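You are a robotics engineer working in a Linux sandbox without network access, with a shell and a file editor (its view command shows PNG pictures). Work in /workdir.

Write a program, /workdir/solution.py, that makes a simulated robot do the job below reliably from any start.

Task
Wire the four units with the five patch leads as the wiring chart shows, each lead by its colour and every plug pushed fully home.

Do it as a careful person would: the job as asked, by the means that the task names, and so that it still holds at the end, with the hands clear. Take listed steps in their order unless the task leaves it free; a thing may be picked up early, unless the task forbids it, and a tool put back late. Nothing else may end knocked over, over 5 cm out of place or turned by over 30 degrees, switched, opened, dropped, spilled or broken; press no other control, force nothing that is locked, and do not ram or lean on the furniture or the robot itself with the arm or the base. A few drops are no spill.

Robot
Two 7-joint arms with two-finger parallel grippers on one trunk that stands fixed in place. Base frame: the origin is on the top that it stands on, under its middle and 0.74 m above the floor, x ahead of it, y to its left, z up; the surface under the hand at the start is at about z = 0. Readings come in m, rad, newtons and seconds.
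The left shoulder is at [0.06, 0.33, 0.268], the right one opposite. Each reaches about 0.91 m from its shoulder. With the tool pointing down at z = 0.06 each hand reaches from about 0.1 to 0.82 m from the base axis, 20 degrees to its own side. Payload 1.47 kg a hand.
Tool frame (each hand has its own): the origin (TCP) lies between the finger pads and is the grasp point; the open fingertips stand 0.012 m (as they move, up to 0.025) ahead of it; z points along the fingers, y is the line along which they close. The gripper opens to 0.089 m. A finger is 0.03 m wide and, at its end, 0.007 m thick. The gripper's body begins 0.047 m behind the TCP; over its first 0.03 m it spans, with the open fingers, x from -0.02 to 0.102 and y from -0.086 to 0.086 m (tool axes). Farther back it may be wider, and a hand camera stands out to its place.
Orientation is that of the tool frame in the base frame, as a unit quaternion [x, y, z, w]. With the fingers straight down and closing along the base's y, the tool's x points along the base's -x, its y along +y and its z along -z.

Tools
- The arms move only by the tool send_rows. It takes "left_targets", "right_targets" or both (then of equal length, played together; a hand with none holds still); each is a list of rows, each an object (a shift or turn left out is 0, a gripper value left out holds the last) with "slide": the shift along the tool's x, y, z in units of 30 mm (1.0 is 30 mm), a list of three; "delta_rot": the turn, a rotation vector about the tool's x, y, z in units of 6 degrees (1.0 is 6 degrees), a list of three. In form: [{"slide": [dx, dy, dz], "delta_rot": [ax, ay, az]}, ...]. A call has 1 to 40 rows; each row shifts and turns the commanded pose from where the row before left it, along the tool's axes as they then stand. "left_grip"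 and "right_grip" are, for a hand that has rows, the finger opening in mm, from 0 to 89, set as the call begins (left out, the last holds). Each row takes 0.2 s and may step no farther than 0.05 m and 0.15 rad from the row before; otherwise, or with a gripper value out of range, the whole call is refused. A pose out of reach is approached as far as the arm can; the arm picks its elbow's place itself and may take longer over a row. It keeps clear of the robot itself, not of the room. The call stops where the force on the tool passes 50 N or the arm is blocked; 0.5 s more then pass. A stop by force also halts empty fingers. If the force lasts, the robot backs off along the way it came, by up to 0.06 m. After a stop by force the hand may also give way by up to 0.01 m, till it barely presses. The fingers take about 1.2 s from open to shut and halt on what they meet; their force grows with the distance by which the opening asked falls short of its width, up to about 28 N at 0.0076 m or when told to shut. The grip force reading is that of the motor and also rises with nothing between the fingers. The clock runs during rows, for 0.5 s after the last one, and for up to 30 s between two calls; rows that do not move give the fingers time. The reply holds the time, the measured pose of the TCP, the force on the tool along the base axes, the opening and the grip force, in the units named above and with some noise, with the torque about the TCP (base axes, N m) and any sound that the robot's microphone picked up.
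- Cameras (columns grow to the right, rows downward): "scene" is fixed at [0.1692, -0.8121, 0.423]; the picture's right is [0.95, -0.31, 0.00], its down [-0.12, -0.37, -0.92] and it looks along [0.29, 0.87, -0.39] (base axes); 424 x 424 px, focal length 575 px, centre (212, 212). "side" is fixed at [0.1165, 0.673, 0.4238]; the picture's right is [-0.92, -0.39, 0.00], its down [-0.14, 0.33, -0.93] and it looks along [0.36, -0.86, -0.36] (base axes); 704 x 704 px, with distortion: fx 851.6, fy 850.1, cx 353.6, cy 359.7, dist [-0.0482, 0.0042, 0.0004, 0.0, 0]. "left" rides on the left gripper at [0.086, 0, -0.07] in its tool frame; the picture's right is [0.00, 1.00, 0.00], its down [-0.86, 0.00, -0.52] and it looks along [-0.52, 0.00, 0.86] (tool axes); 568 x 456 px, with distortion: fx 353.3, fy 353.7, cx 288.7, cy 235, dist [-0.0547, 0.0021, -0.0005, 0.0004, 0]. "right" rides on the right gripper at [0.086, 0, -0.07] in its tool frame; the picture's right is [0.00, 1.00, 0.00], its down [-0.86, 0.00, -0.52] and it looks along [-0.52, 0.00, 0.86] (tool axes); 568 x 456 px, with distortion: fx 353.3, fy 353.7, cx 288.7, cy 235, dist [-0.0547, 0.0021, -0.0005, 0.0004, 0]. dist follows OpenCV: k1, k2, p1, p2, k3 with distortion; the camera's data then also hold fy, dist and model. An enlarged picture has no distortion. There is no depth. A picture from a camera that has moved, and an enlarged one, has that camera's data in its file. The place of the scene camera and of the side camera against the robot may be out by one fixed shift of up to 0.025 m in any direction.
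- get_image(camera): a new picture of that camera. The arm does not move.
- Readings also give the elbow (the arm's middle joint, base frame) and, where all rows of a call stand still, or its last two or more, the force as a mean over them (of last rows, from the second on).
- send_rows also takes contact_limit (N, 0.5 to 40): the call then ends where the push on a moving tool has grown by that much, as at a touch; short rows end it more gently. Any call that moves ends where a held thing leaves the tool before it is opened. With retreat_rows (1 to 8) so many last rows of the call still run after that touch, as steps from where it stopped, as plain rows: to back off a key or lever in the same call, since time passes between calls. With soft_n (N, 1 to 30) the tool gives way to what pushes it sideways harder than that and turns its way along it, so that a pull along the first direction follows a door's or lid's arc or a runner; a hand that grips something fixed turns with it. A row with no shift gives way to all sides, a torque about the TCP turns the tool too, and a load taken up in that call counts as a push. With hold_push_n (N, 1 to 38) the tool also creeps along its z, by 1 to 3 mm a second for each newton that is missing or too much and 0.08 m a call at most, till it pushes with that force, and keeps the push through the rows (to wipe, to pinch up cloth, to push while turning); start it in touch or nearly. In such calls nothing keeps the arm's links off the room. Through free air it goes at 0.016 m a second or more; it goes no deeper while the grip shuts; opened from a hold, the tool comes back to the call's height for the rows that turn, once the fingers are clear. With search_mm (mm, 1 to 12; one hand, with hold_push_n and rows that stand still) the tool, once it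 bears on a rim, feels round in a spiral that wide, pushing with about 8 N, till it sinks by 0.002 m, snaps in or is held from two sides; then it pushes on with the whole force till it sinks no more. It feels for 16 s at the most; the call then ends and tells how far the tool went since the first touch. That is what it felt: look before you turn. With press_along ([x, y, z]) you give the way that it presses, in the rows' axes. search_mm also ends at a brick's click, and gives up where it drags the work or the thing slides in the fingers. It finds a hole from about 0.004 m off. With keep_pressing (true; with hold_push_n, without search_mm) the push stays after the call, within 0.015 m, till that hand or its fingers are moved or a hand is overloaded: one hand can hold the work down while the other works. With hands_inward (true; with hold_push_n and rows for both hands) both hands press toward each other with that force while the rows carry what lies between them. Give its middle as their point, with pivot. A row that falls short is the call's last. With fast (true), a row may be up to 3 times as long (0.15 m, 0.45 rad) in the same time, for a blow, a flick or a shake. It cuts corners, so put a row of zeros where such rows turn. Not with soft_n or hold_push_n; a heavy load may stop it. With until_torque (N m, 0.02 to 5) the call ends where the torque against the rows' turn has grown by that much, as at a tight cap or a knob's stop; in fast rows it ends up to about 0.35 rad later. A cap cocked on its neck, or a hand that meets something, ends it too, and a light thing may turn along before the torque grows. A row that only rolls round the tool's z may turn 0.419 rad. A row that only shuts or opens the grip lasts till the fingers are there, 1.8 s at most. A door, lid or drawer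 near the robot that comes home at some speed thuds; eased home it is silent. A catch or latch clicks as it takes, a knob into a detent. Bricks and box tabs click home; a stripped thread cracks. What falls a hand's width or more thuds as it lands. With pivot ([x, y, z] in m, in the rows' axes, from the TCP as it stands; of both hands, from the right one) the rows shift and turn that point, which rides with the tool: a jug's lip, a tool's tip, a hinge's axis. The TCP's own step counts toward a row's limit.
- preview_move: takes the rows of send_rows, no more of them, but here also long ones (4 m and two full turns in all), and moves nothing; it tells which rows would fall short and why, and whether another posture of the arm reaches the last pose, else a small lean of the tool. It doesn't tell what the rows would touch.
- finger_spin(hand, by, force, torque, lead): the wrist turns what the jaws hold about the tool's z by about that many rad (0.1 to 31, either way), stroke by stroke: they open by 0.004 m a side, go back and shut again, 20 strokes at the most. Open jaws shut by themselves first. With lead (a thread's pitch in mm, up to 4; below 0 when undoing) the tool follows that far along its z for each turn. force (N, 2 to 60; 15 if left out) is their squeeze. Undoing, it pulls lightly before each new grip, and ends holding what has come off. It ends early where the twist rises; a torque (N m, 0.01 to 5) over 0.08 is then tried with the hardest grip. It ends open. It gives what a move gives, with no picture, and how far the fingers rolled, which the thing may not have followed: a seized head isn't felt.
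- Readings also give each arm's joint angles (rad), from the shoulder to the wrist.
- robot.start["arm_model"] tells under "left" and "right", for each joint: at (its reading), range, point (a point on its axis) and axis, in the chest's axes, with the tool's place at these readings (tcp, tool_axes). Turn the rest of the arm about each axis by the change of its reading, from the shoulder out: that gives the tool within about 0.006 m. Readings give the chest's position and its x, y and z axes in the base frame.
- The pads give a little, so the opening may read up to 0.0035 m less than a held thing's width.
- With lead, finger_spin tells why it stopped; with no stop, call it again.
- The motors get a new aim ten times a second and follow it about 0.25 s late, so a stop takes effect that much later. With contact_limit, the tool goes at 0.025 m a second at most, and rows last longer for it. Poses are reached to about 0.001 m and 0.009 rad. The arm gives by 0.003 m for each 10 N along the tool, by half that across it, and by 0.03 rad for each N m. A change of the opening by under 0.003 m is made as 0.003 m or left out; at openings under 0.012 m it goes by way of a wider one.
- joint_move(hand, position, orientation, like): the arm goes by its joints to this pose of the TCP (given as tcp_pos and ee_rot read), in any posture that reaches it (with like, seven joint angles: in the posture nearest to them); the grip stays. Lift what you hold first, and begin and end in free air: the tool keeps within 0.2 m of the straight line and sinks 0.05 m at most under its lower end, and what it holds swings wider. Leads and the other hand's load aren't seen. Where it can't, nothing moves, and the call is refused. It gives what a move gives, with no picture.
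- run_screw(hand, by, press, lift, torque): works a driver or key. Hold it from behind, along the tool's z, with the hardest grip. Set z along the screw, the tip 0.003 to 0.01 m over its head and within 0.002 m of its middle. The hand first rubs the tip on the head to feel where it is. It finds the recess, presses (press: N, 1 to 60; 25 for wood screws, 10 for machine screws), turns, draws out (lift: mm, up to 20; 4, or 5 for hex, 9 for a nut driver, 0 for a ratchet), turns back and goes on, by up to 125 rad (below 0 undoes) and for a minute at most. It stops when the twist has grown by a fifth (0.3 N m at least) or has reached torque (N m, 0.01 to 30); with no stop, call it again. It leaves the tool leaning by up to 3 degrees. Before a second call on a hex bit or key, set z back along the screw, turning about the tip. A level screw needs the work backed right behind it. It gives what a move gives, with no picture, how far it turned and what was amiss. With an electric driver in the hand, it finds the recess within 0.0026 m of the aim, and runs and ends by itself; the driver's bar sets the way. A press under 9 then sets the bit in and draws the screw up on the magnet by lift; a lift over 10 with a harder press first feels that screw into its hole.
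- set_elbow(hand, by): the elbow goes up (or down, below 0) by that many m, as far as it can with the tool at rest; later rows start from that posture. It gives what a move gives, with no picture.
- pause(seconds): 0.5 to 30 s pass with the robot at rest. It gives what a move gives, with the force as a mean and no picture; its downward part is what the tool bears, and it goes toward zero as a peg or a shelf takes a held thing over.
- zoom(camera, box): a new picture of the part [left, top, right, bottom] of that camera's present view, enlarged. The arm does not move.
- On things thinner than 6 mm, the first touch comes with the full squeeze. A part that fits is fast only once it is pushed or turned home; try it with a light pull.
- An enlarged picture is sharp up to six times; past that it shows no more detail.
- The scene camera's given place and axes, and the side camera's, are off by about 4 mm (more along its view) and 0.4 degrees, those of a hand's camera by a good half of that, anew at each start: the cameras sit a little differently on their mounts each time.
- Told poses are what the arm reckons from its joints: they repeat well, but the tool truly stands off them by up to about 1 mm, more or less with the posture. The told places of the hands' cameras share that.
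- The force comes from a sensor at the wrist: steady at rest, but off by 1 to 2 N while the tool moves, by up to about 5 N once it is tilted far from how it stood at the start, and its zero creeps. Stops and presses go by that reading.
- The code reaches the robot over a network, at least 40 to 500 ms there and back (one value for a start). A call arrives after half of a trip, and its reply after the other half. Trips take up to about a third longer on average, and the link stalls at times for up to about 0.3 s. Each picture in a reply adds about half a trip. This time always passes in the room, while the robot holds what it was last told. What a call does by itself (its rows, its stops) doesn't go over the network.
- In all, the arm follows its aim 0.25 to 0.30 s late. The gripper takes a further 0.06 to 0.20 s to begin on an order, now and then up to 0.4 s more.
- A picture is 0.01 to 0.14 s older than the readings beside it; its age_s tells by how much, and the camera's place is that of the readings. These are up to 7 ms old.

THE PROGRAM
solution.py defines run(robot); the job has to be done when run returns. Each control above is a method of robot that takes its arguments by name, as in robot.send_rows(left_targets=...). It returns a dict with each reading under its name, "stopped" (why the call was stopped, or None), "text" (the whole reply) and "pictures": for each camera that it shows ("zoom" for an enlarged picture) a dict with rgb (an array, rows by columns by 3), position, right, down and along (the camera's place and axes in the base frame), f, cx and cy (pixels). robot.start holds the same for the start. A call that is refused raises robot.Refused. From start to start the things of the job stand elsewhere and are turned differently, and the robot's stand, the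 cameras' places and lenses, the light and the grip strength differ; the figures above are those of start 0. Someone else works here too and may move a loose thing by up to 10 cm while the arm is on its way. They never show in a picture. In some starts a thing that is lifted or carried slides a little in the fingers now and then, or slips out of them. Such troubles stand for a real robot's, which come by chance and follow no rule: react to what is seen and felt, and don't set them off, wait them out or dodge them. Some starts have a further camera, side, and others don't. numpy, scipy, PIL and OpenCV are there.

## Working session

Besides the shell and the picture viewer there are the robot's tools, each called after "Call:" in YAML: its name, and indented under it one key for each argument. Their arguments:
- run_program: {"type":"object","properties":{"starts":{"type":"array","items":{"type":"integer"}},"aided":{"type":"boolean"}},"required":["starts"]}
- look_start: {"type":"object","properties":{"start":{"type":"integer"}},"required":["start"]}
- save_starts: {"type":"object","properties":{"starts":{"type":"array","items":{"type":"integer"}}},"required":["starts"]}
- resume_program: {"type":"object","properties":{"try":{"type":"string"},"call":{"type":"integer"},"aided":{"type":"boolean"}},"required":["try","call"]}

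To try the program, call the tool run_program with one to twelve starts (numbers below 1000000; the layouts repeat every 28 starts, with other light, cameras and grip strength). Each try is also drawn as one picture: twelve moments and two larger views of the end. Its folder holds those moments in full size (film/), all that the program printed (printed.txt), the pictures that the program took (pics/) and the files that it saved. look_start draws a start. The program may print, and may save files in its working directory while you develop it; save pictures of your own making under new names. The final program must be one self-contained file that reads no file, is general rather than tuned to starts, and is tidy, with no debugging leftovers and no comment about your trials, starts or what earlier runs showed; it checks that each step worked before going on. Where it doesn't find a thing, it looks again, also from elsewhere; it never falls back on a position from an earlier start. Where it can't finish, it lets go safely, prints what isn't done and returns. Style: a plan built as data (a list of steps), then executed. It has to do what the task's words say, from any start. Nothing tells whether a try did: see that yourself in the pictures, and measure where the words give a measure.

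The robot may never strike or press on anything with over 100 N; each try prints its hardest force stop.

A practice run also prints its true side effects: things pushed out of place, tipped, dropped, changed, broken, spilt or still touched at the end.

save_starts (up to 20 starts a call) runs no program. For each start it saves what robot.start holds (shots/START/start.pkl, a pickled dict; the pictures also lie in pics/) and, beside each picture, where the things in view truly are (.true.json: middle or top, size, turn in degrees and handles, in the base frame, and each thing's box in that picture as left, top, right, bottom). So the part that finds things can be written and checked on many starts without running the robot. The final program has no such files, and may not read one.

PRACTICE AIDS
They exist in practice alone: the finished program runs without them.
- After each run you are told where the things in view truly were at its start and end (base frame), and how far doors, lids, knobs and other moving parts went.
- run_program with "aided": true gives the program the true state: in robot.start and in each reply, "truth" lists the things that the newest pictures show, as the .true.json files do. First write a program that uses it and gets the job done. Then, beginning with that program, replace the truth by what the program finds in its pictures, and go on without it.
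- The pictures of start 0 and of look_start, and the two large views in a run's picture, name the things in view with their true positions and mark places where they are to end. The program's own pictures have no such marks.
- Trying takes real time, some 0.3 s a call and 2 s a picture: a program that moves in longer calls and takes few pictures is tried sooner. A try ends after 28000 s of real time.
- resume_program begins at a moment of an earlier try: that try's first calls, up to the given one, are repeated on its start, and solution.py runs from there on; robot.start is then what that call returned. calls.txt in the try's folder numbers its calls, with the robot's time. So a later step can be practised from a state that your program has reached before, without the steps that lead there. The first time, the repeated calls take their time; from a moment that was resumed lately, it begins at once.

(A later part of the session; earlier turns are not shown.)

```bash
cd /workdir && ls && wc -l src/*.py && cat src/40_job.py
```

```text
base.py
build.sh
pics
runs
shots
solution.py
src
start0
tmp
  293 src/10_vision.py
  360 src/20_find.py
  157 src/30_arms.py
  157 src/35_grasp.py
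  758 src/40_job.py
   51 src/90_main.py
 1776 total


# ---------------------------------------------------------------- the job

HOVER_HEIGHT = 0.085
CARRY_HEIGHT = 0.11
STAND_OFF = 9 * MM
CLEAR_HEIGHT = 0.22
LOOP_MARGIN = 15 * MM
HANG_HEIGHT = 0.33
LEG = 0.19
LAYING = ((0.23, HANG_HEIGHT), (0.22, 0.26), (0.17, 0.21), (0.1, 0.16), (0.04, 0.1), (0, 0.05))
LANDING = grid(np.arange(-0.05, 0.061, 0.005), np.arange(-0.075, 0.076, 0.005), [0])

# Rounds of looks over the bench: the height, how far before the units, and how far to the left of their middle.
SURVEYS = ((0.22, (0.10, 0.25), (-0.22, 0.02, 0.26)),
           (0.20, (0.16,), (0.28, 0.10, -0.08, -0.26)),
           (0.14, (0.05, 0.24), (-0.30, -0.15, 0, 0.15, 0.30)))


@dataclass
class Step:
    """The name of one of Job's steps, and the hand, colour or socket that it is for."""
    action: str
    subject: object = None
    allowed: int = 3
    vital: bool = False
    tries: int = 0
    troubles: int = 0
    freeings: int = 0
    failed: Counter = field(default_factory=Counter)
    shunned: list = field(default_factory=list)


def steps_for_plug(colour):
    return [Step("clear_place", colour, allowed=4), Step("plug_in", colour, allowed=10)]


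class Job:
    """What is known of the bench, and the steps that work on it. A step returns the steps that it needs next.
    seated tells for each filled socket which hand saw its plug at home, and at what depth."""

    def __init__(self, robot):
        self.arms = Arms(robot)
        self.rack = None
        self.wiring = ()
        self.order = ()
        self.seated = {}
        self.loose = {colour: [] for colour in COLOURS}
        self.laid = {colour: [] for colour in COLOURS}
        self.views = []
        self.gripped = 0.0

    def sockets(self, colour):
        return [socket for socket, wanted in enumerate(self.wiring) if wanted == colour]

    def empty(self, colour):
        return [socket for socket in self.sockets(colour) if socket not in self.seated]

    def far_apart(self, colour, other):
        """Whether two leads, once plugged in, would be too short to stay hooked round each other."""
        ours, theirs = (self.rack.sockets[self.sockets(each), 1] for each in (colour, other))
        return max(ours.min() - theirs.max(), theirs.min() - ours.max()) > 0.4 * CORD_LENGTH

    def stands_proud(self, plug):
        """Whether a plug in a socket is less deep than the others, as when a cord is trapped before it."""
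        depths = [depth for _, depth in self.seated.values()]
        return len(depths) > len(COLOURS) and self.rack.depth(plug.p) < np.median(depths) - 2.3 * MM

    def best_hand(self, *poses):
        """The hand that stands over all these poses most easily, or None; the working hand is favoured."""
        strains = {hand: max(strain(hand, pose.p, pose.yaw) for pose in poses) for hand in SIDE}
        able = [hand for hand in SIDE if strains[hand] <= 1]
        return min(able, key=lambda hand: strains[hand] - 0.12 * (hand == self.arms.hand), default=None)

    def nearest_hand(self, place):
        if abs(place[1]) > 0.12:
            return "left" if place[1] > 0 else "right"
        return self.best_hand(level_pose(place, 0)) or self.arms.hand

    # ------------------------------------------------------------ looking

    def look(self, with_seated=False):
        """A view without the units and, unless asked for, without the seated plugs."""
        view = self.arms.look()
        view.hide(self.rack.solid())
        for socket in () if with_seated else self.seated:
            for shape in (BODY, BOOT):
                view.hide(self.rack.seat(socket).apply(shape * 1.2))
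        return view

    def look_down(self, place, height=0.125, grip=OPENING, with_seated=False):
        """Look down on a place from as near to it as the arm and the chart allow."""
        shoulder = SHOULDER[self.arms.hand] * [1, 1, 0]
        way = np.array([min(place[0] + 0.03, self.rack.sockets[:, 0].min() + 0.02), place[1], 0]) - shoulder
        tcp = shoulder + unit(way) * np.clip(np.linalg.norm(way), REACH[0] + 0.02, REACH[1] - 0.045) + height * UP
        self.arms.fly(tool_pose(tcp, tilt=-15 * DEG), grip=grip)
        return self.look(with_seated)

    def look_closely(self, place):
        """Two views of a place, from its left and from its right."""
        asides = (0.06, -0.06) if self.arms.pose.p[1] > place[1] else (-0.06, 0.06)
        return [self.look_down(place + [0, aside, 0]) for aside in asides]

    def find_seated(self, socket):
        """The plug that sits in this socket, home or not; or None."""
        seat = self.rack.seat(socket)
        for aside in (0, 0.06, -0.06):
            view = self.look_down(seat.p + [0, aside, 0], with_seated=True)
            fits = [fit_plug([view], self.wiring[socket], seat.nudged([-out, 0, 0, 0, 0, 0]), SEATED)
                    for out in (0, 5 * MM, 10 * MM)]
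            plug, agreement = max(fits, key=lambda fit: fit[1] - 20 * apart(fit[0].p, seat.p))
            print('  socket', socket, ((seat.inverse() @ plug).p * 1000).round(1), [round(f[1], 2) for f in fits])  #DBG
            if agreement > 0.45:
                return plug
        return None

    def note_plugs(self, views):
        """Update the loose plugs from these views; those that lie outside them are kept."""
        self.views = views
        for colour, known in self.loose.items():
            if not self.empty(colour):
                known.clear()
                continue
            found = find_plugs(views, colour, self.rack)
            bare = [view.only(colour) for view in views]
            unseen = [plug for plug in known if share(bare, plug.apply(ON_BODY), COLOURS.index(colour), 1) > 0.6
                      and has_tail(bare, colour, plug, 1) and all(apart(plug.p, other.p) > 0.012 for other in found)]
            self.loose[colour] = (found + unseen)[:len(self.empty(colour))]
        print('loose', ' '.join(c[0] + ''.join(f'({p.p[0] * 1000:.0f} {p.p[1] * 1000:.0f} {p.p[2] * 1000:.0f} {p.yaw / DEG:.0f})' for p in ps) for c, ps in self.loose.items() if ps))  #DBG

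    def survey(self, colours, rounds):
        """Look over the whole bench, and again from elsewhere while plugs of these colours are missing."""
        middle = self.rack.sockets.mean(0)
        for height, backs, asides in rounds:
            views = []
            for aside, back in itertools.product(asides, backs):
                place = middle + [-back, aside, 0]
                self.arms.use(self.nearest_hand(place))
                views.append(self.look_down(place, height, 0.089))
            self.note_plugs(views)
            if all(len(self.loose[colour]) == len(self.empty(colour)) for colour in colours):
                return

    def scout(self, colour, shunned):
        """Look closely at the plug to move next, and at the other one if that then seems the better.
        Returns the plug and its socket, or None."""
        places, views, searched = [], [], False
        while len(places) < 4:
            if len(self.loose[colour]) < len(self.empty(colour)) and not searched:
                self.survey([colour], SURVEYS[1:])
                places, views, searched = [], [], True
            if not self.loose[colour]:
                return None
            plug, socket = self.choose(colour, shunned)
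            if any(apart(plug.p, place) < 0.045 for place in places):
                return plug, socket
            self.arms.use(self.best_hand(plug, self.rack.seat(socket)) or self.nearest_hand(plug.p))
            places.append(plug.p)
            views += self.look_closely(plug.p)
            self.note_plugs(views)
        return None

    # ------------------------------------------------------------ choosing

    def cover(self, colour, places):
        """How far these places lie inside the loop that this lead makes once it is plugged in."""
        path = cord_path(*map(self.rack.seat, self.sockets(colour)))
        inward = 0.03 * heading(self.rack.yaw)
        return within(np.vstack([path[0] + inward, path, path[-1] + inward]), places)

    def covered(self, colour, other):
        """The loose plugs of the one lead that the other's loop would come down on."""
        return [plug for plug in self.loose[colour]
                if self.cover(other, [plug.p])[0] > -LOOP_MARGIN or self.beneath(plug, self.sockets(other))]

    def lead_order(self):
        """The order that takes the leads from the top down, and needs the least setting aside."""
        spots = self.rack.bench()
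        free = {colour: self.cover(colour, spots) < -2 * LOOP_MARGIN for colour in COLOURS}
        pairs = list(itertools.permutations(COLOURS, 2))
        covered = {pair: self.covered(*pair) for pair in pairs}
        over = {pair: any(lies_over(view, *pair) for view in self.views) for pair in pairs}
        lanes = {colour: np.mean([plug.p[1] for plug in known] or [np.inf]) for colour, known in self.loose.items()}

        def cost(order):
            total = 0
            for first, later in itertools.combinations(order, 2):
                goal = self.rack.sockets[self.sockets(first), 1].mean()
                total += 2 * over[later, first] + 0.5 * (min(goal, lanes[first]) < lanes[later] < max(goal, lanes[first]))
            for index, colour in enumerate(order):
                for plug in {plug for other in order[:index] for plug in covered[colour, other]}:
                    moment = min(k for k in range(index) if plug in covered[colour, order[k]])
                    total += 1 + 2 * any(over[other, colour] for other in order[moment:] if other != colour)
                    total += 8 * apart(spots[np.all([free[other] for other in order[:index]], axis=0)], plug.p).min()
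            return total

        order = min(itertools.permutations(COLOURS), key=cost)
        print('order', ' '.join(order), f'{cost(order):.1f}', 'over', [a[0] + b[0] for a, b in pairs if over[a, b]])  #DBG
        return order

    def spots_near(self, place, held):
        """The spots on the bench where the working hand can lay the plug that it holds, the nearest first."""
        spots = [spot for spot in self.rack.bench() if strain(self.arms.hand, spot + [held.p[0], 0, 0]) <= 1]
        return np.array(sorted(spots, key=partial(apart, place)))

    def spot_costs(self, colour, spots, views):
        """What speaks against laying the held plug of this colour on each of these spots."""
        around = grid(np.linspace(-0.03, 0.03, 16), np.linspace(-0.034, 0.034, 18), [0])
        taken = [label for label in range(PLAIN) if label != COLOURS.index(colour)]
        cost = 3 * share(views, spots[:, None] + around, taken, unseen=0.1)
        for place in self.laid[colour]:
            cost += 0.3 * (apart(spots, place) < 0.025)
        for other in self.order[:self.order.index(colour)]:
            weight = 1 if self.empty(other) else 0.15
            cost += weight * np.clip(40 * (self.cover(other, spots) + 2 * LOOP_MARGIN), 0, 2)
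        for other, known in self.loose.items():
            for plug in known:
                cost += apart(spots, plug.p) < 0.045
                if other == colour:
                    leg = plug.apply(grid(np.arange(-0.14, 0, 0.01), [0], [0]))
                    cost += 0.3 * (apart(spots[:, None], leg).min(1) < 0.025) + (apart(spots, plug.p) > CORD_LENGTH)
        return cost

    def spot_aside(self, colour, held, plug):
        """Where to lay a plug that is in the way: near by, on its own side of the lead's other plug,
        and so that its cord keeps off the leads that go first and their loops."""
        spots = self.spots_near(plug.p, held)[:900]
        cost = self.spot_costs(colour, spots, self.views) + 2 * apart(spots, plug.p)
        for other in self.loose[colour]:
            cost += 0.5 * ((spots - other.p)[:, 1] * np.sign(plug.p[1] - other.p[1]) < 0.01)
        bend = plug.apply([-CORD_LENGTH / 2, 0, 0])
        cords = spots[:, None] + np.linspace(0, 0.8, 60)[:, None] * (bend - spots)[:, None]
        for other in self.order[:self.order.index(colour)]:
            if self.empty(other):
                cost += 0.3 * (share(self.views, cords, COLOURS.index(other)) > 0)
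                cost += [0.2 * (self.cover(other, cord[::10]).max() > -5 * MM) for cord in cords]
        print('  aside', (spots[cost.argmin()] * 1000).round(), f'{cost.min():.2f}')  #DBG
        return spots[cost.argmin()]

    def too_far(self, colour, plug, socket):
        """Whether taking this plug to that socket would drag the lead's other plug along."""
        return any(apart(other.p, self.rack.seat(socket).p) > CORD_LENGTH + 0.015
                   for other in self.loose[colour] if other is not plug)

    def choose(self, colour, shunned):
        """The plug to move next and its socket. It should not cross the other plug, or the cord would twist;
        but one that still lies where it could not be taken yields to the other."""
        plugs, sockets = sorted(self.loose[colour], key=lambda plug: -plug.p[1]), self.empty(colour)
        if len(plugs) == 1:
            return plugs[0], max(sockets, key=lambda socket: apart(self.rack.sockets[socket], plugs[0].p))
        margins = (self.rack.sockets[sockets[0], 1] - plugs[1].p[1], plugs[0].p[1] - self.rack.sockets[sockets[1], 1])
        plug, socket, _ = max(zip(plugs, sockets, margins), key=lambda move: (
            -sum(apart(move[0].p, place) < 0.015 for place in shunned),
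            move[2] > 0.03 and not self.too_far(colour, *move[:2]), move[2]))
        return plug, socket

    def ensnared(self, colour):
        """Whether a loose plug lies in the loop of a seated lead that it must not be hooked round."""
        return any(enclosed(self.views, plug.p, other) for plug in self.loose[colour] for other in COLOURS
                   if not self.empty(other) and self.far_apart(colour, other))

    def surroundings(self, colour, place, around):
        """Points round a level place, in its frame: of this lead's cord, of other cords,
        of the loose plugs that lie elsewhere, and of what cannot give way."""
        plugs = [(name, each) for name, known in self.loose.items() for each in known]
        cords, labels = cords_near(self.views, place, plugs, around)
        units = self.rack.solid(200)
        solids = ([each.apply(PLUG_MARKS) for _, each in plugs if apart(each.p, place.p) > 8 * MM],
                  [self.rack.seat(socket).apply(SEATED_MARKS) for socket in self.seated] + [units[units[:, 2] > 0]])
        loose, fixed = (place.inverse().apply(np.vstack([np.empty((0, 3)), *points])) for points in solids)
        own = labels == COLOURS.index(colour)
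        return cords[own], cords[~own], loose, fixed[apart(fixed, 0) < 0.15]

    def off_middle(self, colour, points):
< truncated lines 293-497 >
...elf.rack.sockets[socket]) * 1000).round(1), round(score, 2))  #DBG
        if score > 0.08:
            seat = seat.shifted(ring - self.rack.sockets[socket])
        return held, seat

    def ease(self, wanted):
        """Give way, or lean, till the force on the hand is about the one wanted."""
        for _ in range(4):
            load = self.arms.force - wanted
            if np.linalg.norm(load) < 3:
                return
            self.arms.slide(load * 0.3 * MM, rest=1)

    def push_home(self, colour, home, zero):
        """Push the held plug, whose pin is in the hole, till it snaps in and its body meets the unit.
        home is where the tool should then stand, and zero the force that it felt in free air."""
        arms = self.arms
        inward = heading(self.rack.yaw)
        snaps = arms.heard["snap"]
        for push in (21, 26, 31):
            gap = (home.p - arms.pose.p) @ inward
            if arms.heard["snap"] == snaps and gap > -MM:
                arms.slide((gap + push * 0.6 * MM) * inward, stride=1.5 * MM,
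                           contact_limit=max(2.0, push + (arms.force - zero) @ inward))
                print('  pushed', push, 'left', round((home.p - arms.pose.p) @ inward * 1000, 1), (arms.force - zero).round(1), arms.reply.get('heard'), (arms.reply['stopped'] or '')[:18])  #DBG
        for lean in (11, 1):
            self.ease(zero - lean * inward)
            print('  leant', lean, 'left', round((home.p - arms.pose.p) @ inward * 1000, 1), (arms.force - zero).round(1), arms.reply.get('heard'))  #DBG
        if arms.heard["snap"] == snaps and (home.p - arms.pose.p) @ inward > 2.5 * MM:
            raise Trouble(f"the {colour} plug does not go home")

    def insert(self, colour, socket, held):
        """Bring the held plug's pin into the socket and push it home."""
        arms = self.arms
        held, seat = self.aim(colour, socket, held)
        home = seat @ held.inverse()
        fronts = home.apply(grid([-FINGER_HALF], [0], (SHUT_TIP, -5 * MM)))
        if abs(home.tilt) > 12 * DEG or self.rack.depth(fronts).max() > -0.5 * MM:
            raise Trouble(f"the {colour} plug has shifted too far in the fingers")
        inward = seat.R[:, 0]
        self.carry(home.shifted(-(PIN_LENGTH + 4 * MM) * inward))
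        zero = arms.force
        arms.move(home.shifted(-(PIN_LENGTH - 5.5 * MM) * inward), stride=1.5 * MM, contact_limit=7)
        depth = PIN_LENGTH - (home.p - arms.pose.p) @ inward
        print('  entered', round(depth * 1000, 1), ((arms.pose.p - home.p) * 1000).round(1), (arms.force - zero).round(1), (arms.reply['stopped'] or '')[:18])  #DBG
        if depth < 3 * MM:
            arms.follow([], rest=3, hold_push_n=12, search_mm=5, press_along=(arms.pose.R.T @ inward).tolist())
            depth = PIN_LENGTH - (home.p - arms.pose.p) @ inward
            print('  searched', round(depth * 1000, 1), ((arms.pose.p - home.p) * 1000).round(1), (arms.force - zero).round(1), arms.reply['stopped'], arms.reply.get('heard'))  #DBG
            self.ease(zero)
        if depth < 3 * MM:
            raise Trouble(f"the {colour} plug's pin does not find the hole")
        self.push_home(colour, home, zero)

    def leave_seated(self, socket):
        """Let go of a plug that is home, see that it stays, and note how deep it seems from there."""
        self.seated[socket] = self.arms.hand, np.inf
        self.arms.grip(OPENING)
        plug = self.find_seated(socket)
        if plug is None:
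            del self.seated[socket]
            raise Trouble(f"the {self.wiring[socket]} plug has not stayed in its socket")
        self.seated[socket] = self.arms.hand, self.rack.depth(plug.p)

    def give_way(self):
        """Slacken a cord that pulls at the hand."""
        pull = self.arms.force * [1, 1, 0]
        if np.linalg.norm(pull) > 1.8:
            print('  give way', pull.round(1))  #DBG
            self.arms.slide(0.035 * unit(pull), stride=5 * MM, contact_limit=8)

    def let_go(self):
        """Set down whatever the working hand still holds, and lift the hand gently, clear of any cord."""
        arms = self.arms
        if arms.hand is None:
            return
        if arms.reading("finger_force") > 10 and arms.width > 2 * MM:
            self.give_way()
            arms.move(arms.pose.at_height(SHUT_TIP + LOW_TIP), stride=5 * MM, contact_limit=3)
            arms.grip(WIDE)
        for _ in range(5):
            self.give_way()
            if arms.pose.p[2] > CLEAR_HEIGHT - MM or not arms.move(arms.pose.at_height(CLEAR_HEIGHT), contact_limit=3):
                return

    # ------------------------------------------------------------ the steps

    def calibrate(self, step):
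        self.arms.calibrate(step.subject)

    def find_units(self, step):
        views = []
        for x, shift in ((0.35, 0.0), (0.30, 0.05), (0.38, -0.05)):
            for hand, ys in (("left", (0.19, 0.07)), ("right", (-0.30, -0.19, -0.07))):
                self.arms.use(hand)
                for y in ys:
                    self.arms.fly(tool_pose([x, y + shift, 0.13], tilt=22 * DEG), grip=0.089)
                    views.append(self.arms.look())
            self.rack = find_rack(views, 2 * len(COLOURS)) or find_rack(views[-5:], 2 * len(COLOURS))
            if self.rack:
                print('mounts', {h: ((m - CAMERA_MOUNT) * 1000).round(1) for h, m in self.arms.mounts.items()})  #DBG
                print('rack', (self.rack.sockets[[0, -1], 0] * 1000).round(1), (self.rack.sockets[:, 1] * 1000).round(1))  #DBG
                return
        raise Trouble("the row of sockets is not found")

    def read_chart(self, step):
        middle = self.rack.sockets.mean(0)
        for hand, back, aside, tilt in (("right", 0.08, 0, 50), ("right", 0.13, -0.03, 55), ("left", 0.11, 0.05, 55)):
            self.arms.use(hand)
            self.arms.fly(tool_pose([middle[0] - back, middle[1] + aside, 0.25], tilt=tilt * DEG), grip=0.089)
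            self.wiring = chart_colours(self.arms.look())
            if self.wiring:
                return
        raise Trouble("the chart cannot be read")

    def find_leads(self, step):
        """Find the loose plugs, and plan a step for each."""
        self.survey(COLOURS, SURVEYS)
        self.order = self.lead_order()
        return [step for colour in self.order for _ in self.sockets(colour) for step in steps_for_plug(colour)]

    def clear_place(self, step):
        """Look where this lead's loop will lie, and have other leads' plugs there set aside."""
        colour = step.subject
        if not self.empty(colour) or not any(self.empty(other) for other in COLOURS if other != colour):
            return []
        middle = self.rack.sockets[self.sockets(colour)].mean(0) - 0.12 * heading(self.rack.yaw)
        self.arms.use(self.nearest_hand(middle))
        self.note_plugs([self.look_down(middle + [0, aside, 0], 0.19, 0.089) for aside in (0.05, -0.05)])
        later = [other for other in self.order[self.order.index(colour) + 1:] if self.covered(other, colour)]
        return [Step("set_aside", (later[0], colour), allowed=2), step] if later else []

    def set_aside(self, step):
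        """Move a plug of the one lead from where the other's loop will lie."""
        colour, other = step.subject
        for plug in self.covered(colour, other)[:1]:
            self.arms.use(self.best_hand(plug) or self.nearest_hand(plug.p))
            self.note_plugs([self.look_down(plug.p - [0.08, 0, 0], 0.22, 0.089), *self.look_closely(plug.p)])
            for plug in sorted(self.covered(colour, other), key=lambda each: apart(each.p, plug.p))[:1]:
                pose = self.hover(colour, plug)
                grasp = self.best_grasp(colour, pose, step.failed, 1.6, to_plug_in=False)
                if grasp is None:
                    return [Step("draw_back", colour, allowed=1)]
                step.failed[grasp.manner] += 1
                held = self.take(colour, pose, grasp)
                self.loose[colour].remove(plug)
                self.carry(*self.lift(grasp))
                self.lay_down(colour, held, self.spot_aside(colour, held, plug))

    def plug_in(self, step):
        """Get one more plug of this colour home, or at least to a better place."""
        colour, arms = step.subject, self.arms
        if not self.empty(colour):
            return []
        move = self.scout(colour, step.shunned)
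        if move is None or (step.freeings < 2 and self.ensnared(colour)):
            return self.ways_to_free(step)
        plug, socket = move
        seat = self.rack.seat(socket)
        hand = self.best_hand(plug, seat) or self.best_hand(plug)
        if hand is None or self.rack.depth(plug.p) > 0.02 or step.troubles >= 3:
            return self.ways_to_free(step, plug)
        arms.use(hand)
        pose = self.hover(colour, plug)
        grasp = self.best_grasp(colour, pose, step.failed, 1.5 + 0.5 * step.freeings, to_plug_in=True)
        if grasp is None:
            return self.ways_to_free(step, plug)
        step.failed[grasp.manner] += 1
        held = self.take(colour, pose, grasp)
        resting_place = self.resting_place(colour, plug, socket, grasp)
        self.loose[colour].remove(plug)
        if resting_place is not None:
            self.carry(*self.lift(grasp))
            self.lay_down(colour, held, resting_place)
            step.failed.clear()
            return [step]
        ready = self.before_socket(socket, held)
        self.carry(*self.lift(grasp), ready.at_height(CARRY_HEIGHT), ready)
        step.failed.clear()
        try:
            self.insert(colour, socket, held)
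        except Trouble:
            self.withdraw(colour, socket, held)
            raise
        self.leave_seated(socket)
        return []

    def lay_afresh(self, step):
        """Lift a loose lead by the middle of its cord till it hangs free, and lay it on top of the others."""
        colour, arms = step.subject, self.arms
        self.survey([colour], SURVEYS[:1])  #DBG
        hand, stretch, grasp = self.best_pinch(colour, step.shunned)
        step.shunned.append(stretch.p)
        arms.use(hand)
        arms.fly(tool_pose(stretch.p, stretch.yaw).at_height(HOVER_HEIGHT), grip=grasp.opening)
        self.take(colour, stretch, grasp)
        self.loose[colour].clear()
        self.carry(arms.pose.at_height(HANG_HEIGHT))
        arms.call("get_image", camera="scene")  #DBG
        middle = self.rack.sockets[self.sockets(colour)].mean(0)
        self.carry(tool_pose([middle[0] - 0.2, np.clip(middle[1], -0.15, 0.15), HANG_HEIGHT], tilt=-15 * DEG))
        goal, yaw = self.best_landing(colour, self.look())
        way = [goal.shifted(ahead * heading(yaw)).at_height(z) for ahead, z in LAYING]
        self.carry(way[0])
        arms.call("get_image", camera="scene")  #DBG
        self.carry(*way[1:])
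        arms.move(goal.at_height(SHUT_TIP + 4 * MM), stride=5 * MM, contact_limit=3)
        arms.grip(OPENING)
        self.let_go()
        self.note_plugs([self.look_down(goal.p + 0.6 * LEG * heading(yaw), 0.22, 0.089)])

    def draw_back(self, step):
        """Hook the shut fingers into the rearmost bend of a lead, and draw the lead out toward the free middle."""
        colour, arms = step.subject, self.arms
        near = np.mean([plug.p for plug in self.loose[colour]] or self.rack.sockets[self.sockets(colour)], axis=0)
        arms.use(self.nearest_hand(near))
        view = self.look_down(near - [0.17, 0, 0], 0.2, 0.089)
        bend = rearmost_bend(view, colour, near)
        if bend is None:
            raise Trouble(f"the {colour} cord is not seen")
        spots = bend + grid(np.arange(22, 51, 4), np.arange(-12, 13, 4), [0]) * MM
        blade = grid(np.arange(-17, 18, 2), np.arange(-9, 10, 2), [0]) * MM
        spot = spots[np.argmin(share([view], spots[:, None] + blade, range(PLAIN), 1) + 0.3 * apart(spots, bend))]
        hand, shift = self.way_to_draw(colour, spot, view)
        print('draw', colour, (bend * 1000).round(), (spot * 1000).round(), (shift * 1000).round(), hand)  #DBG
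        arms.use(hand)
        goal = tool_pose(spot)
        arms.fly(goal.at_height(SHUT_TIP + 0.03), grip=0)
        arms.move(goal.at_height(SHUT_TIP + 6 * MM), stride=5 * MM, contact_limit=4)
        arms.move(goal.at_height(SHUT_TIP - 4 * MM), stride=1.5 * MM, contact_limit=3)
        print('  touch', (arms.pose.p * 1000).round(1), arms.force)  #DBG
        if arms.pose.p[2] > SHUT_TIP + 2 * MM:
            raise Trouble(f"the fingers meet something in the bend of the {colour} cord")
        arms.slide(1.2 * MM * UP)
        start = arms.pose
        arms.move(start.shifted(shift), stride=0.01, contact_limit=4)
        print('  drawn', ((arms.pose.p - start.p) * 1000).round(1), arms.force)  #DBG
        drawn = arms.pose.p - start.p
        arms.move(arms.pose.shifted(-8 * MM * unit(shift) + 3 * MM * UP), arms.pose.at_height(0.06), contact_limit=6)
        self.loose[colour] = [plug.shifted(0.8 * drawn) for plug in self.loose[colour]]

    def unplug(self, step):
        """Pull a seated plug out and lay it down; the check will have it plugged in again."""
        socket = step.subject
        if socket in self.seated:
            held, _ = self.take_seated(socket, self.rack.seat(socket))
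            del self.seated[socket]
            self.withdraw(self.wiring[socket], socket, held)

    def press_home(self, step):
        """Push a plug that has crept out of its socket home again."""
        socket, plug = step.subject
        _, zero = self.take_seated(socket, plug)
        try:
            self.push_home(self.wiring[socket], self.arms.pose.shifted(self.rack.seat(socket).p - plug.p), zero)
        finally:
            self.arms.grip(OPENING)
        self.leave_seated(socket)

    def check(self, step):
        """See that each plug is still as deep as it went, and as the others; plan what is amiss, and another check."""
        sockets = range(len(self.wiring)) if step.subject is None else step.subject
        notes = [(socket, *self.seated.get(socket, (self.nearest_hand(self.rack.sockets[socket]), np.inf)))
                 for socket in sockets]
        steps = []
        for socket, hand, depth in sorted(notes, key=lambda note: note[1] != self.arms.hand):
            self.arms.use(hand)
            plug = self.find_seated(socket)
            print('  check', socket, hand, plug and round((self.rack.depth(plug.p) - depth) * 1000, 2))  #DBG
            if plug is None or self.rack.depth(plug.p) < depth - MM:
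                self.seated.pop(socket, None)
                steps += [Step("press_home", (socket, plug))] if plug else steps_for_plug(self.wiring[socket])
            elif self.stands_proud(plug):
                steps += [Step("unplug", socket, allowed=2), *steps_for_plug(self.wiring[socket])]
        return steps + [step] if steps and step.tries < step.allowed else []

    def retire(self, step):
        self.let_go()
        self.arms.park()
```

```bash
cd /workdir && cat src/90_main.py && cat src/35_grasp.py && cat build.sh && cat tmp/mkresume.py
```

```text
# ---------------------------------------------------------------- the plan

MOST_STEPS = 100


def make_plan():
    return [Step("calibrate", "right", vital=True),
            Step("calibrate", "left", vital=True),
            Step("find_units", vital=True),
            Step("read_chart", vital=True),
            Step("find_leads", vital=True),
            Step("check", allowed=4)]


def execute(job, plan):
    """Work through the steps. One that fails is tried again; only a vital one that keeps failing ends the job.
    Where a plug is heard to come out, the seated ones are checked at once."""
    steps = deque(plan)
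    done = 0
    while steps and done < MOST_STEPS:
        step = steps.popleft()
        if step.tries == step.allowed:
            if step.vital:
                return
            continue
        step.tries += 1
        done += 1
        print('==', step.action, step.subject if isinstance(step.subject, str) or step.action == 'set_aside' else '', step.tries, job.arms.reply['time_s'])  #DBG
        try:
            steps.extendleft(reversed(getattr(job, step.action)(step) or []))
            step.troubles = 0
        except Trouble as trouble:
            step.troubles += 1
            print(f"{step.action}: {trouble}")
            job.let_go()
            steps.appendleft(step)
        if job.arms.heard.pop("pop", 0):
            steps.appendleft(Step("check", list(job.seated)))


def run(robot):
    job = Job(robot)
    execute(job, make_plan())
    execute(job, [Step("retire")])
    if not job.wiring:
        print("Not done: no lead is plugged in.")
    for socket, colour in enumerate(job.wiring):
        if socket not in job.seated:
            print(f"Not done: the {colour} plug in socket {socket + 1} from the left.")


# ---------------------------------------------------------------- grasps

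OPENING = 22 * MM
NARROW = 17.5 * MM
SLIT = 12.5 * MM
WIDE = 50 * MM
LOW_TIP = 1.5 * MM
HIGH_TIP = 5 * MM
SWEEP_TIP = 15.5 * MM
TOOL_ON_PLUG = turn("y", np.pi)

# The fingers from above: half their length, how far they reach beyond the opening, and from what height up.
FOOTPRINT = np.array([[15, 7, 0], [10, 14, 9], [14, 26, 46]]) * MM
PLUG_MARKS = np.vstack([grid(np.linspace(-13, 13, 7), (-7, 0, 7), [6]), grid((-16, -20, -23), (-3.5, 3.5), [3]),
                        grid((17, 22, 27), (-1.7, 1.7), [2])]) * MM
SEATED_MARKS = np.vstack([PLUG_MARKS, grid((-27, -31, -35, -39), (-2, 2), [0]) * MM])


@dataclass(frozen=True)
class Grasp:
    """How the fingers come to a plug: they go down at the entry, measured from their place on the plug,
    and then go level. To sweep cords off the plug they do so shut, just above it; else open and low.
    by_cord: they take the cord, which may lie aside. barred: another cord crosses behind them.
    bare: no cord lies where they could pinch it against the plug."""
    setback: float = 6 * MM
    opening: float = OPENING
    tip: float = LOW_TIP
    entry: tuple = (0, 0)
    sweep: bool = False
    by_cord: bool = False
    aside: float = 0.0
    barred: bool = False
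    bare: bool = False

    @property
    def stations(self):
        """Where the fingertips stand in the plug's frame, and the opening: at the entry, in place, and down."""
        opening, tip = (0, SWEEP_TIP) if self.sweep else (self.opening, self.tip)
        place = np.array([-self.setback, self.aside, -BODY_HALF[2]])
        return ((place + [*self.entry, tip], opening), (place + tip * UP, opening),
                (place + self.tip * UP, self.opening))

    @property
    def whole(self):
        """Whether the plug can be pushed home in this grasp."""
        return 4 * MM <= self.setback <= 14 * MM

    def holds(self, width):
        """Whether fingers that have shut to this width hold what they should, and nothing else."""
        if self.by_cord:
            return 2 * MM < width < 2 * CORD_RADIUS + MM
        flat, rolled = 2 * BODY_HALF[1] + 0.35 * MM, BODY_DIAGONAL - 0.7 * MM
        return flat - 1.85 * MM < width < rolled + 1.4 * MM and (self.bare or not flat < width < rolled)

    @property
    def manner(self):
        return self.by_cord and self.setback, self.sweep, *np.sign(self.entry)


def body_grasps(plug):
    setbacks = (6, 10, 14, 22, -10, -20) + ((4,) if abs(plug.R[2, 0]) < 4 * DEG else ())
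    slides = [((along * MM, 0), False) for along in (0, 34)]
    sweeps = [(tuple(entry), True) for entry in grid((0, -26, 24), (0, -12, 12, -22, 22)) * MM]
    return [Grasp(setback * MM, opening, tip, *approach) for setback, opening, tip, approach in
            itertools.product(setbacks, (OPENING, NARROW), (LOW_TIP, HIGH_TIP), slides + sweeps)]


def trail(points):
    """From points of a lead in its plug's frame: how far aside the cord lies, as a function of x."""
    def aside(x, bend):
        return bend * np.minimum(x - BOOT_END, 0) ** 2

    x, y, _ = points[points[:, 0] > -0.1].T
    bend = max(np.linspace(-8, 8, 81), key=lambda each: (abs(y - aside(x, each)) < 2.5 * MM).sum() - abs(each))
    return partial(aside, bend=bend)


def possible_grasps(plug, own, others):
    """The grasps on a plug and on its cord, among these points of its own cord and of others."""
    aside = trail(own)
    crossings = others[abs(others[:, 1] - aside(others[:, 0])) < 5 * MM, 0]
    grasps = body_grasps(plug)
    for setback, opening in itertools.product(np.array([44, 56, 68, 80]) * MM, (NARROW, SLIT)):
        pinched = (abs(own[:, 0] + setback) < FINGER_HALF) & (abs(own[:, 1] - aside(-setback)) < 4 * MM)
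        if pinched.sum() > 8:
            grasps.append(Grasp(setback, opening, LOW_TIP + BODY_HALF[2] - plug.p[2], by_cord=True, aside=aside(-setback)))
    bare = (abs(np.vstack([own, others]) / (BODY_HALF + [6 * MM, 7 * MM, 1])) < 1).all(1).sum() < 3
    return [replace(grasp, barred=(abs(crossings + grasp.setback + 0.04) < 0.03).sum() > 2, bare=bare)
            for grasp in grasps]


def stretches(points):
    """Level frames along a cord, from points of it: where it is about straight, with x along it either way."""
    frames = []
    for point in points[::3]:
        near = points[apart(points, point) < FINGER_HALF]
        spread, axes = np.linalg.eigh(np.cov(near[:, :2].T)) if len(near) > 12 else (np.ones(2), None)
        if spread[0] < (2.5 * MM) ** 2 and apart(near.mean(0), point) < 2.5 * MM:
            frames += [level_pose(near.mean(0), np.arctan2(y, x)) for x, y in (axes[:, 1], -axes[:, 1])]
    return frames


def tool_at(plug, tips):
    """The tool's pose with its fingertips at this point of a plug's frame, leaning as the plug does."""
    tilt = np.clip(np.arcsin(plug.R[2, 0]), -15 * DEG, 15 * DEG)
    tool = tool_pose(plug.p, plug.yaw, tilt)
    place = tool.apply(TOOL_ON_PLUG @ tips)
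    place[2] = max(place[2], LOW_TIP + FINGER_HALF * np.sin(abs(tilt)))
    return Pose(place - SHUT_TIP * tool.R[:, 2], tool.R)


def room(points, tips, opening):
    """The level room that each point has from fingers that have come down to there; below 0, they meet."""
    along, aside, above = (points - tips).T
    gaps = [np.where(above > height, np.maximum(abs(along) - length, abs(aside) - opening / 2 - reach), np.inf)
            for length, reach, height in FOOTPRINT]
    return np.min(gaps, axis=0)


def hazard(grasp, own, others, loose, fixed):
    """What speaks against a grasp, among these points of the lead's own cord, of other cords,
    of loose plugs and of what cannot give way."""
    entry, place, down = grasp.stations
    cords = np.vstack([own[abs(own[:, 1] - grasp.aside) > min(grasp.opening / 2 - MM, BODY_HALF[1])], others])
    way = (entry, ((entry[0] + place[0]) / 2, entry[1]), down)
    if any((room(fixed, *station) < 1.5 * MM).any() for station in way):
        return np.inf
    total = (0.3 * grasp.sweep + 0.4 * (not grasp.sweep and any(grasp.entry)) + 3 * np.hypot(*grasp.entry)
             + 9 * (OPENING - grasp.opening) + 0.03 * (grasp.tip > LOW_TIP)
             + 8 * min(abs(grasp.setback - Grasp.setback), 0.02) + 2 * grasp.setback * grasp.by_cord)
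    descents = [(cords, *entry)] + [(cords[cords[:, 2] < place[0][2]], *down)] * grasp.sweep
    for points, tips, opening in descents:
        met = room(points, tips, opening) < MM
        caught = met & (abs(points[:, 1] - tips[1]) < (opening or NARROW) / 2 + MM)
        total += 1.5 * min(caught.sum() / 12, 1) + 0.4 * min(met.sum() / 24, 1)
        total += 3 * (room(loose, tips, opening) < MM).any()
    return total + 0.2 * (room(loose, *down) < 2.5 * MM).any()


def cord_path(start, end):
    """About where a lead's cord lies between two plugs: a curve of the cord's length that leaves both straight."""
    t = np.linspace(0, 1, 40)[:, None]
    a, b = (plug.apply([BOOT_END, 0, 0]) for plug in (start, end))
    for pull in np.arange(0.02, 0.26, 0.01):
        path = ((1 - t) ** 3 * a + 3 * t * (1 - t) ** 2 * (a - pull * start.R[:, 0])
                + 3 * t ** 2 * (1 - t) * (b - pull * end.R[:, 0]) + t ** 3 * b)
        if np.linalg.norm(np.diff(path, axis=0), axis=1).sum() > CORD_LENGTH:
            break
    return np.vstack([start.p, path, end.p])


def within(loop, places):
    """How far these places lie inside a closed path, seen from above; below 0, they lie outside."""
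    outline = (loop[:, :2] / MM).astype(np.float32)
    return np.array([cv2.pointPolygonTest(outline, (x / MM, y / MM), True) for x, y, _ in places]) * MM
#!/bin/bash
# build.sh dev [extra.py] | final
cd /workdir
if [ "$1" = final ]; then cat src/*.py | grep -v '#DBG' > solution.py; else cat src/*.py $2 tmp/hook.py > solution.py; fi
python3 -c "import ast;ast.parse(open('solution.py').read())" && wc -l solution.py
"""mkresume.py RUN CALL 'plan expr' -> tmp/extra.py"""
exec(open('/workdir/tmp/dev.py').read())
r,call,plan=sys.argv[1],int(sys.argv[2]),sys.argv[3]
L,rack=OPEN(r); seated=set()
for m in re.finditer(r'^\[(\d+)\]   socket (\d) .*',TXT(r),re.M):
    if int(m[1])<=call: seated.add(int(m[2]))
hand=[h for i in range(call+1) for h in SIDE if h+'_targets' in L[i][1]][-1]
open('/workdir/tmp/extra.py','w').write(f'''
_init = Job.__init__
def _new(self, robot):
    _init(self, robot)
    self.rack = Rack(np.array({rack.sockets.tolist()}), 0.0)
    self.wiring = ("orange", "orange", "green", "yellow", "green", "blue", "red", "yellow", "blue", "red")
    self.arms.mounts = {{h: CAMERA_MOUNT + np.array(o) for h, o in { {h:o.tolist() for h,o in OFF.items()} }.items()}}
    self.arms.hand = "{hand}"
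    self.order = {tuple(re.search(r'order (.*?) [0-9]',TXT(r))[1].split())}
    self.seated = {{s: (self.nearest_hand(self.rack.sockets[s]), -0.0155) for s in {sorted(seated)}}}
Job.__init__ = _new
def make_plan(): return {plan}
''')
print(seated,hand)
```

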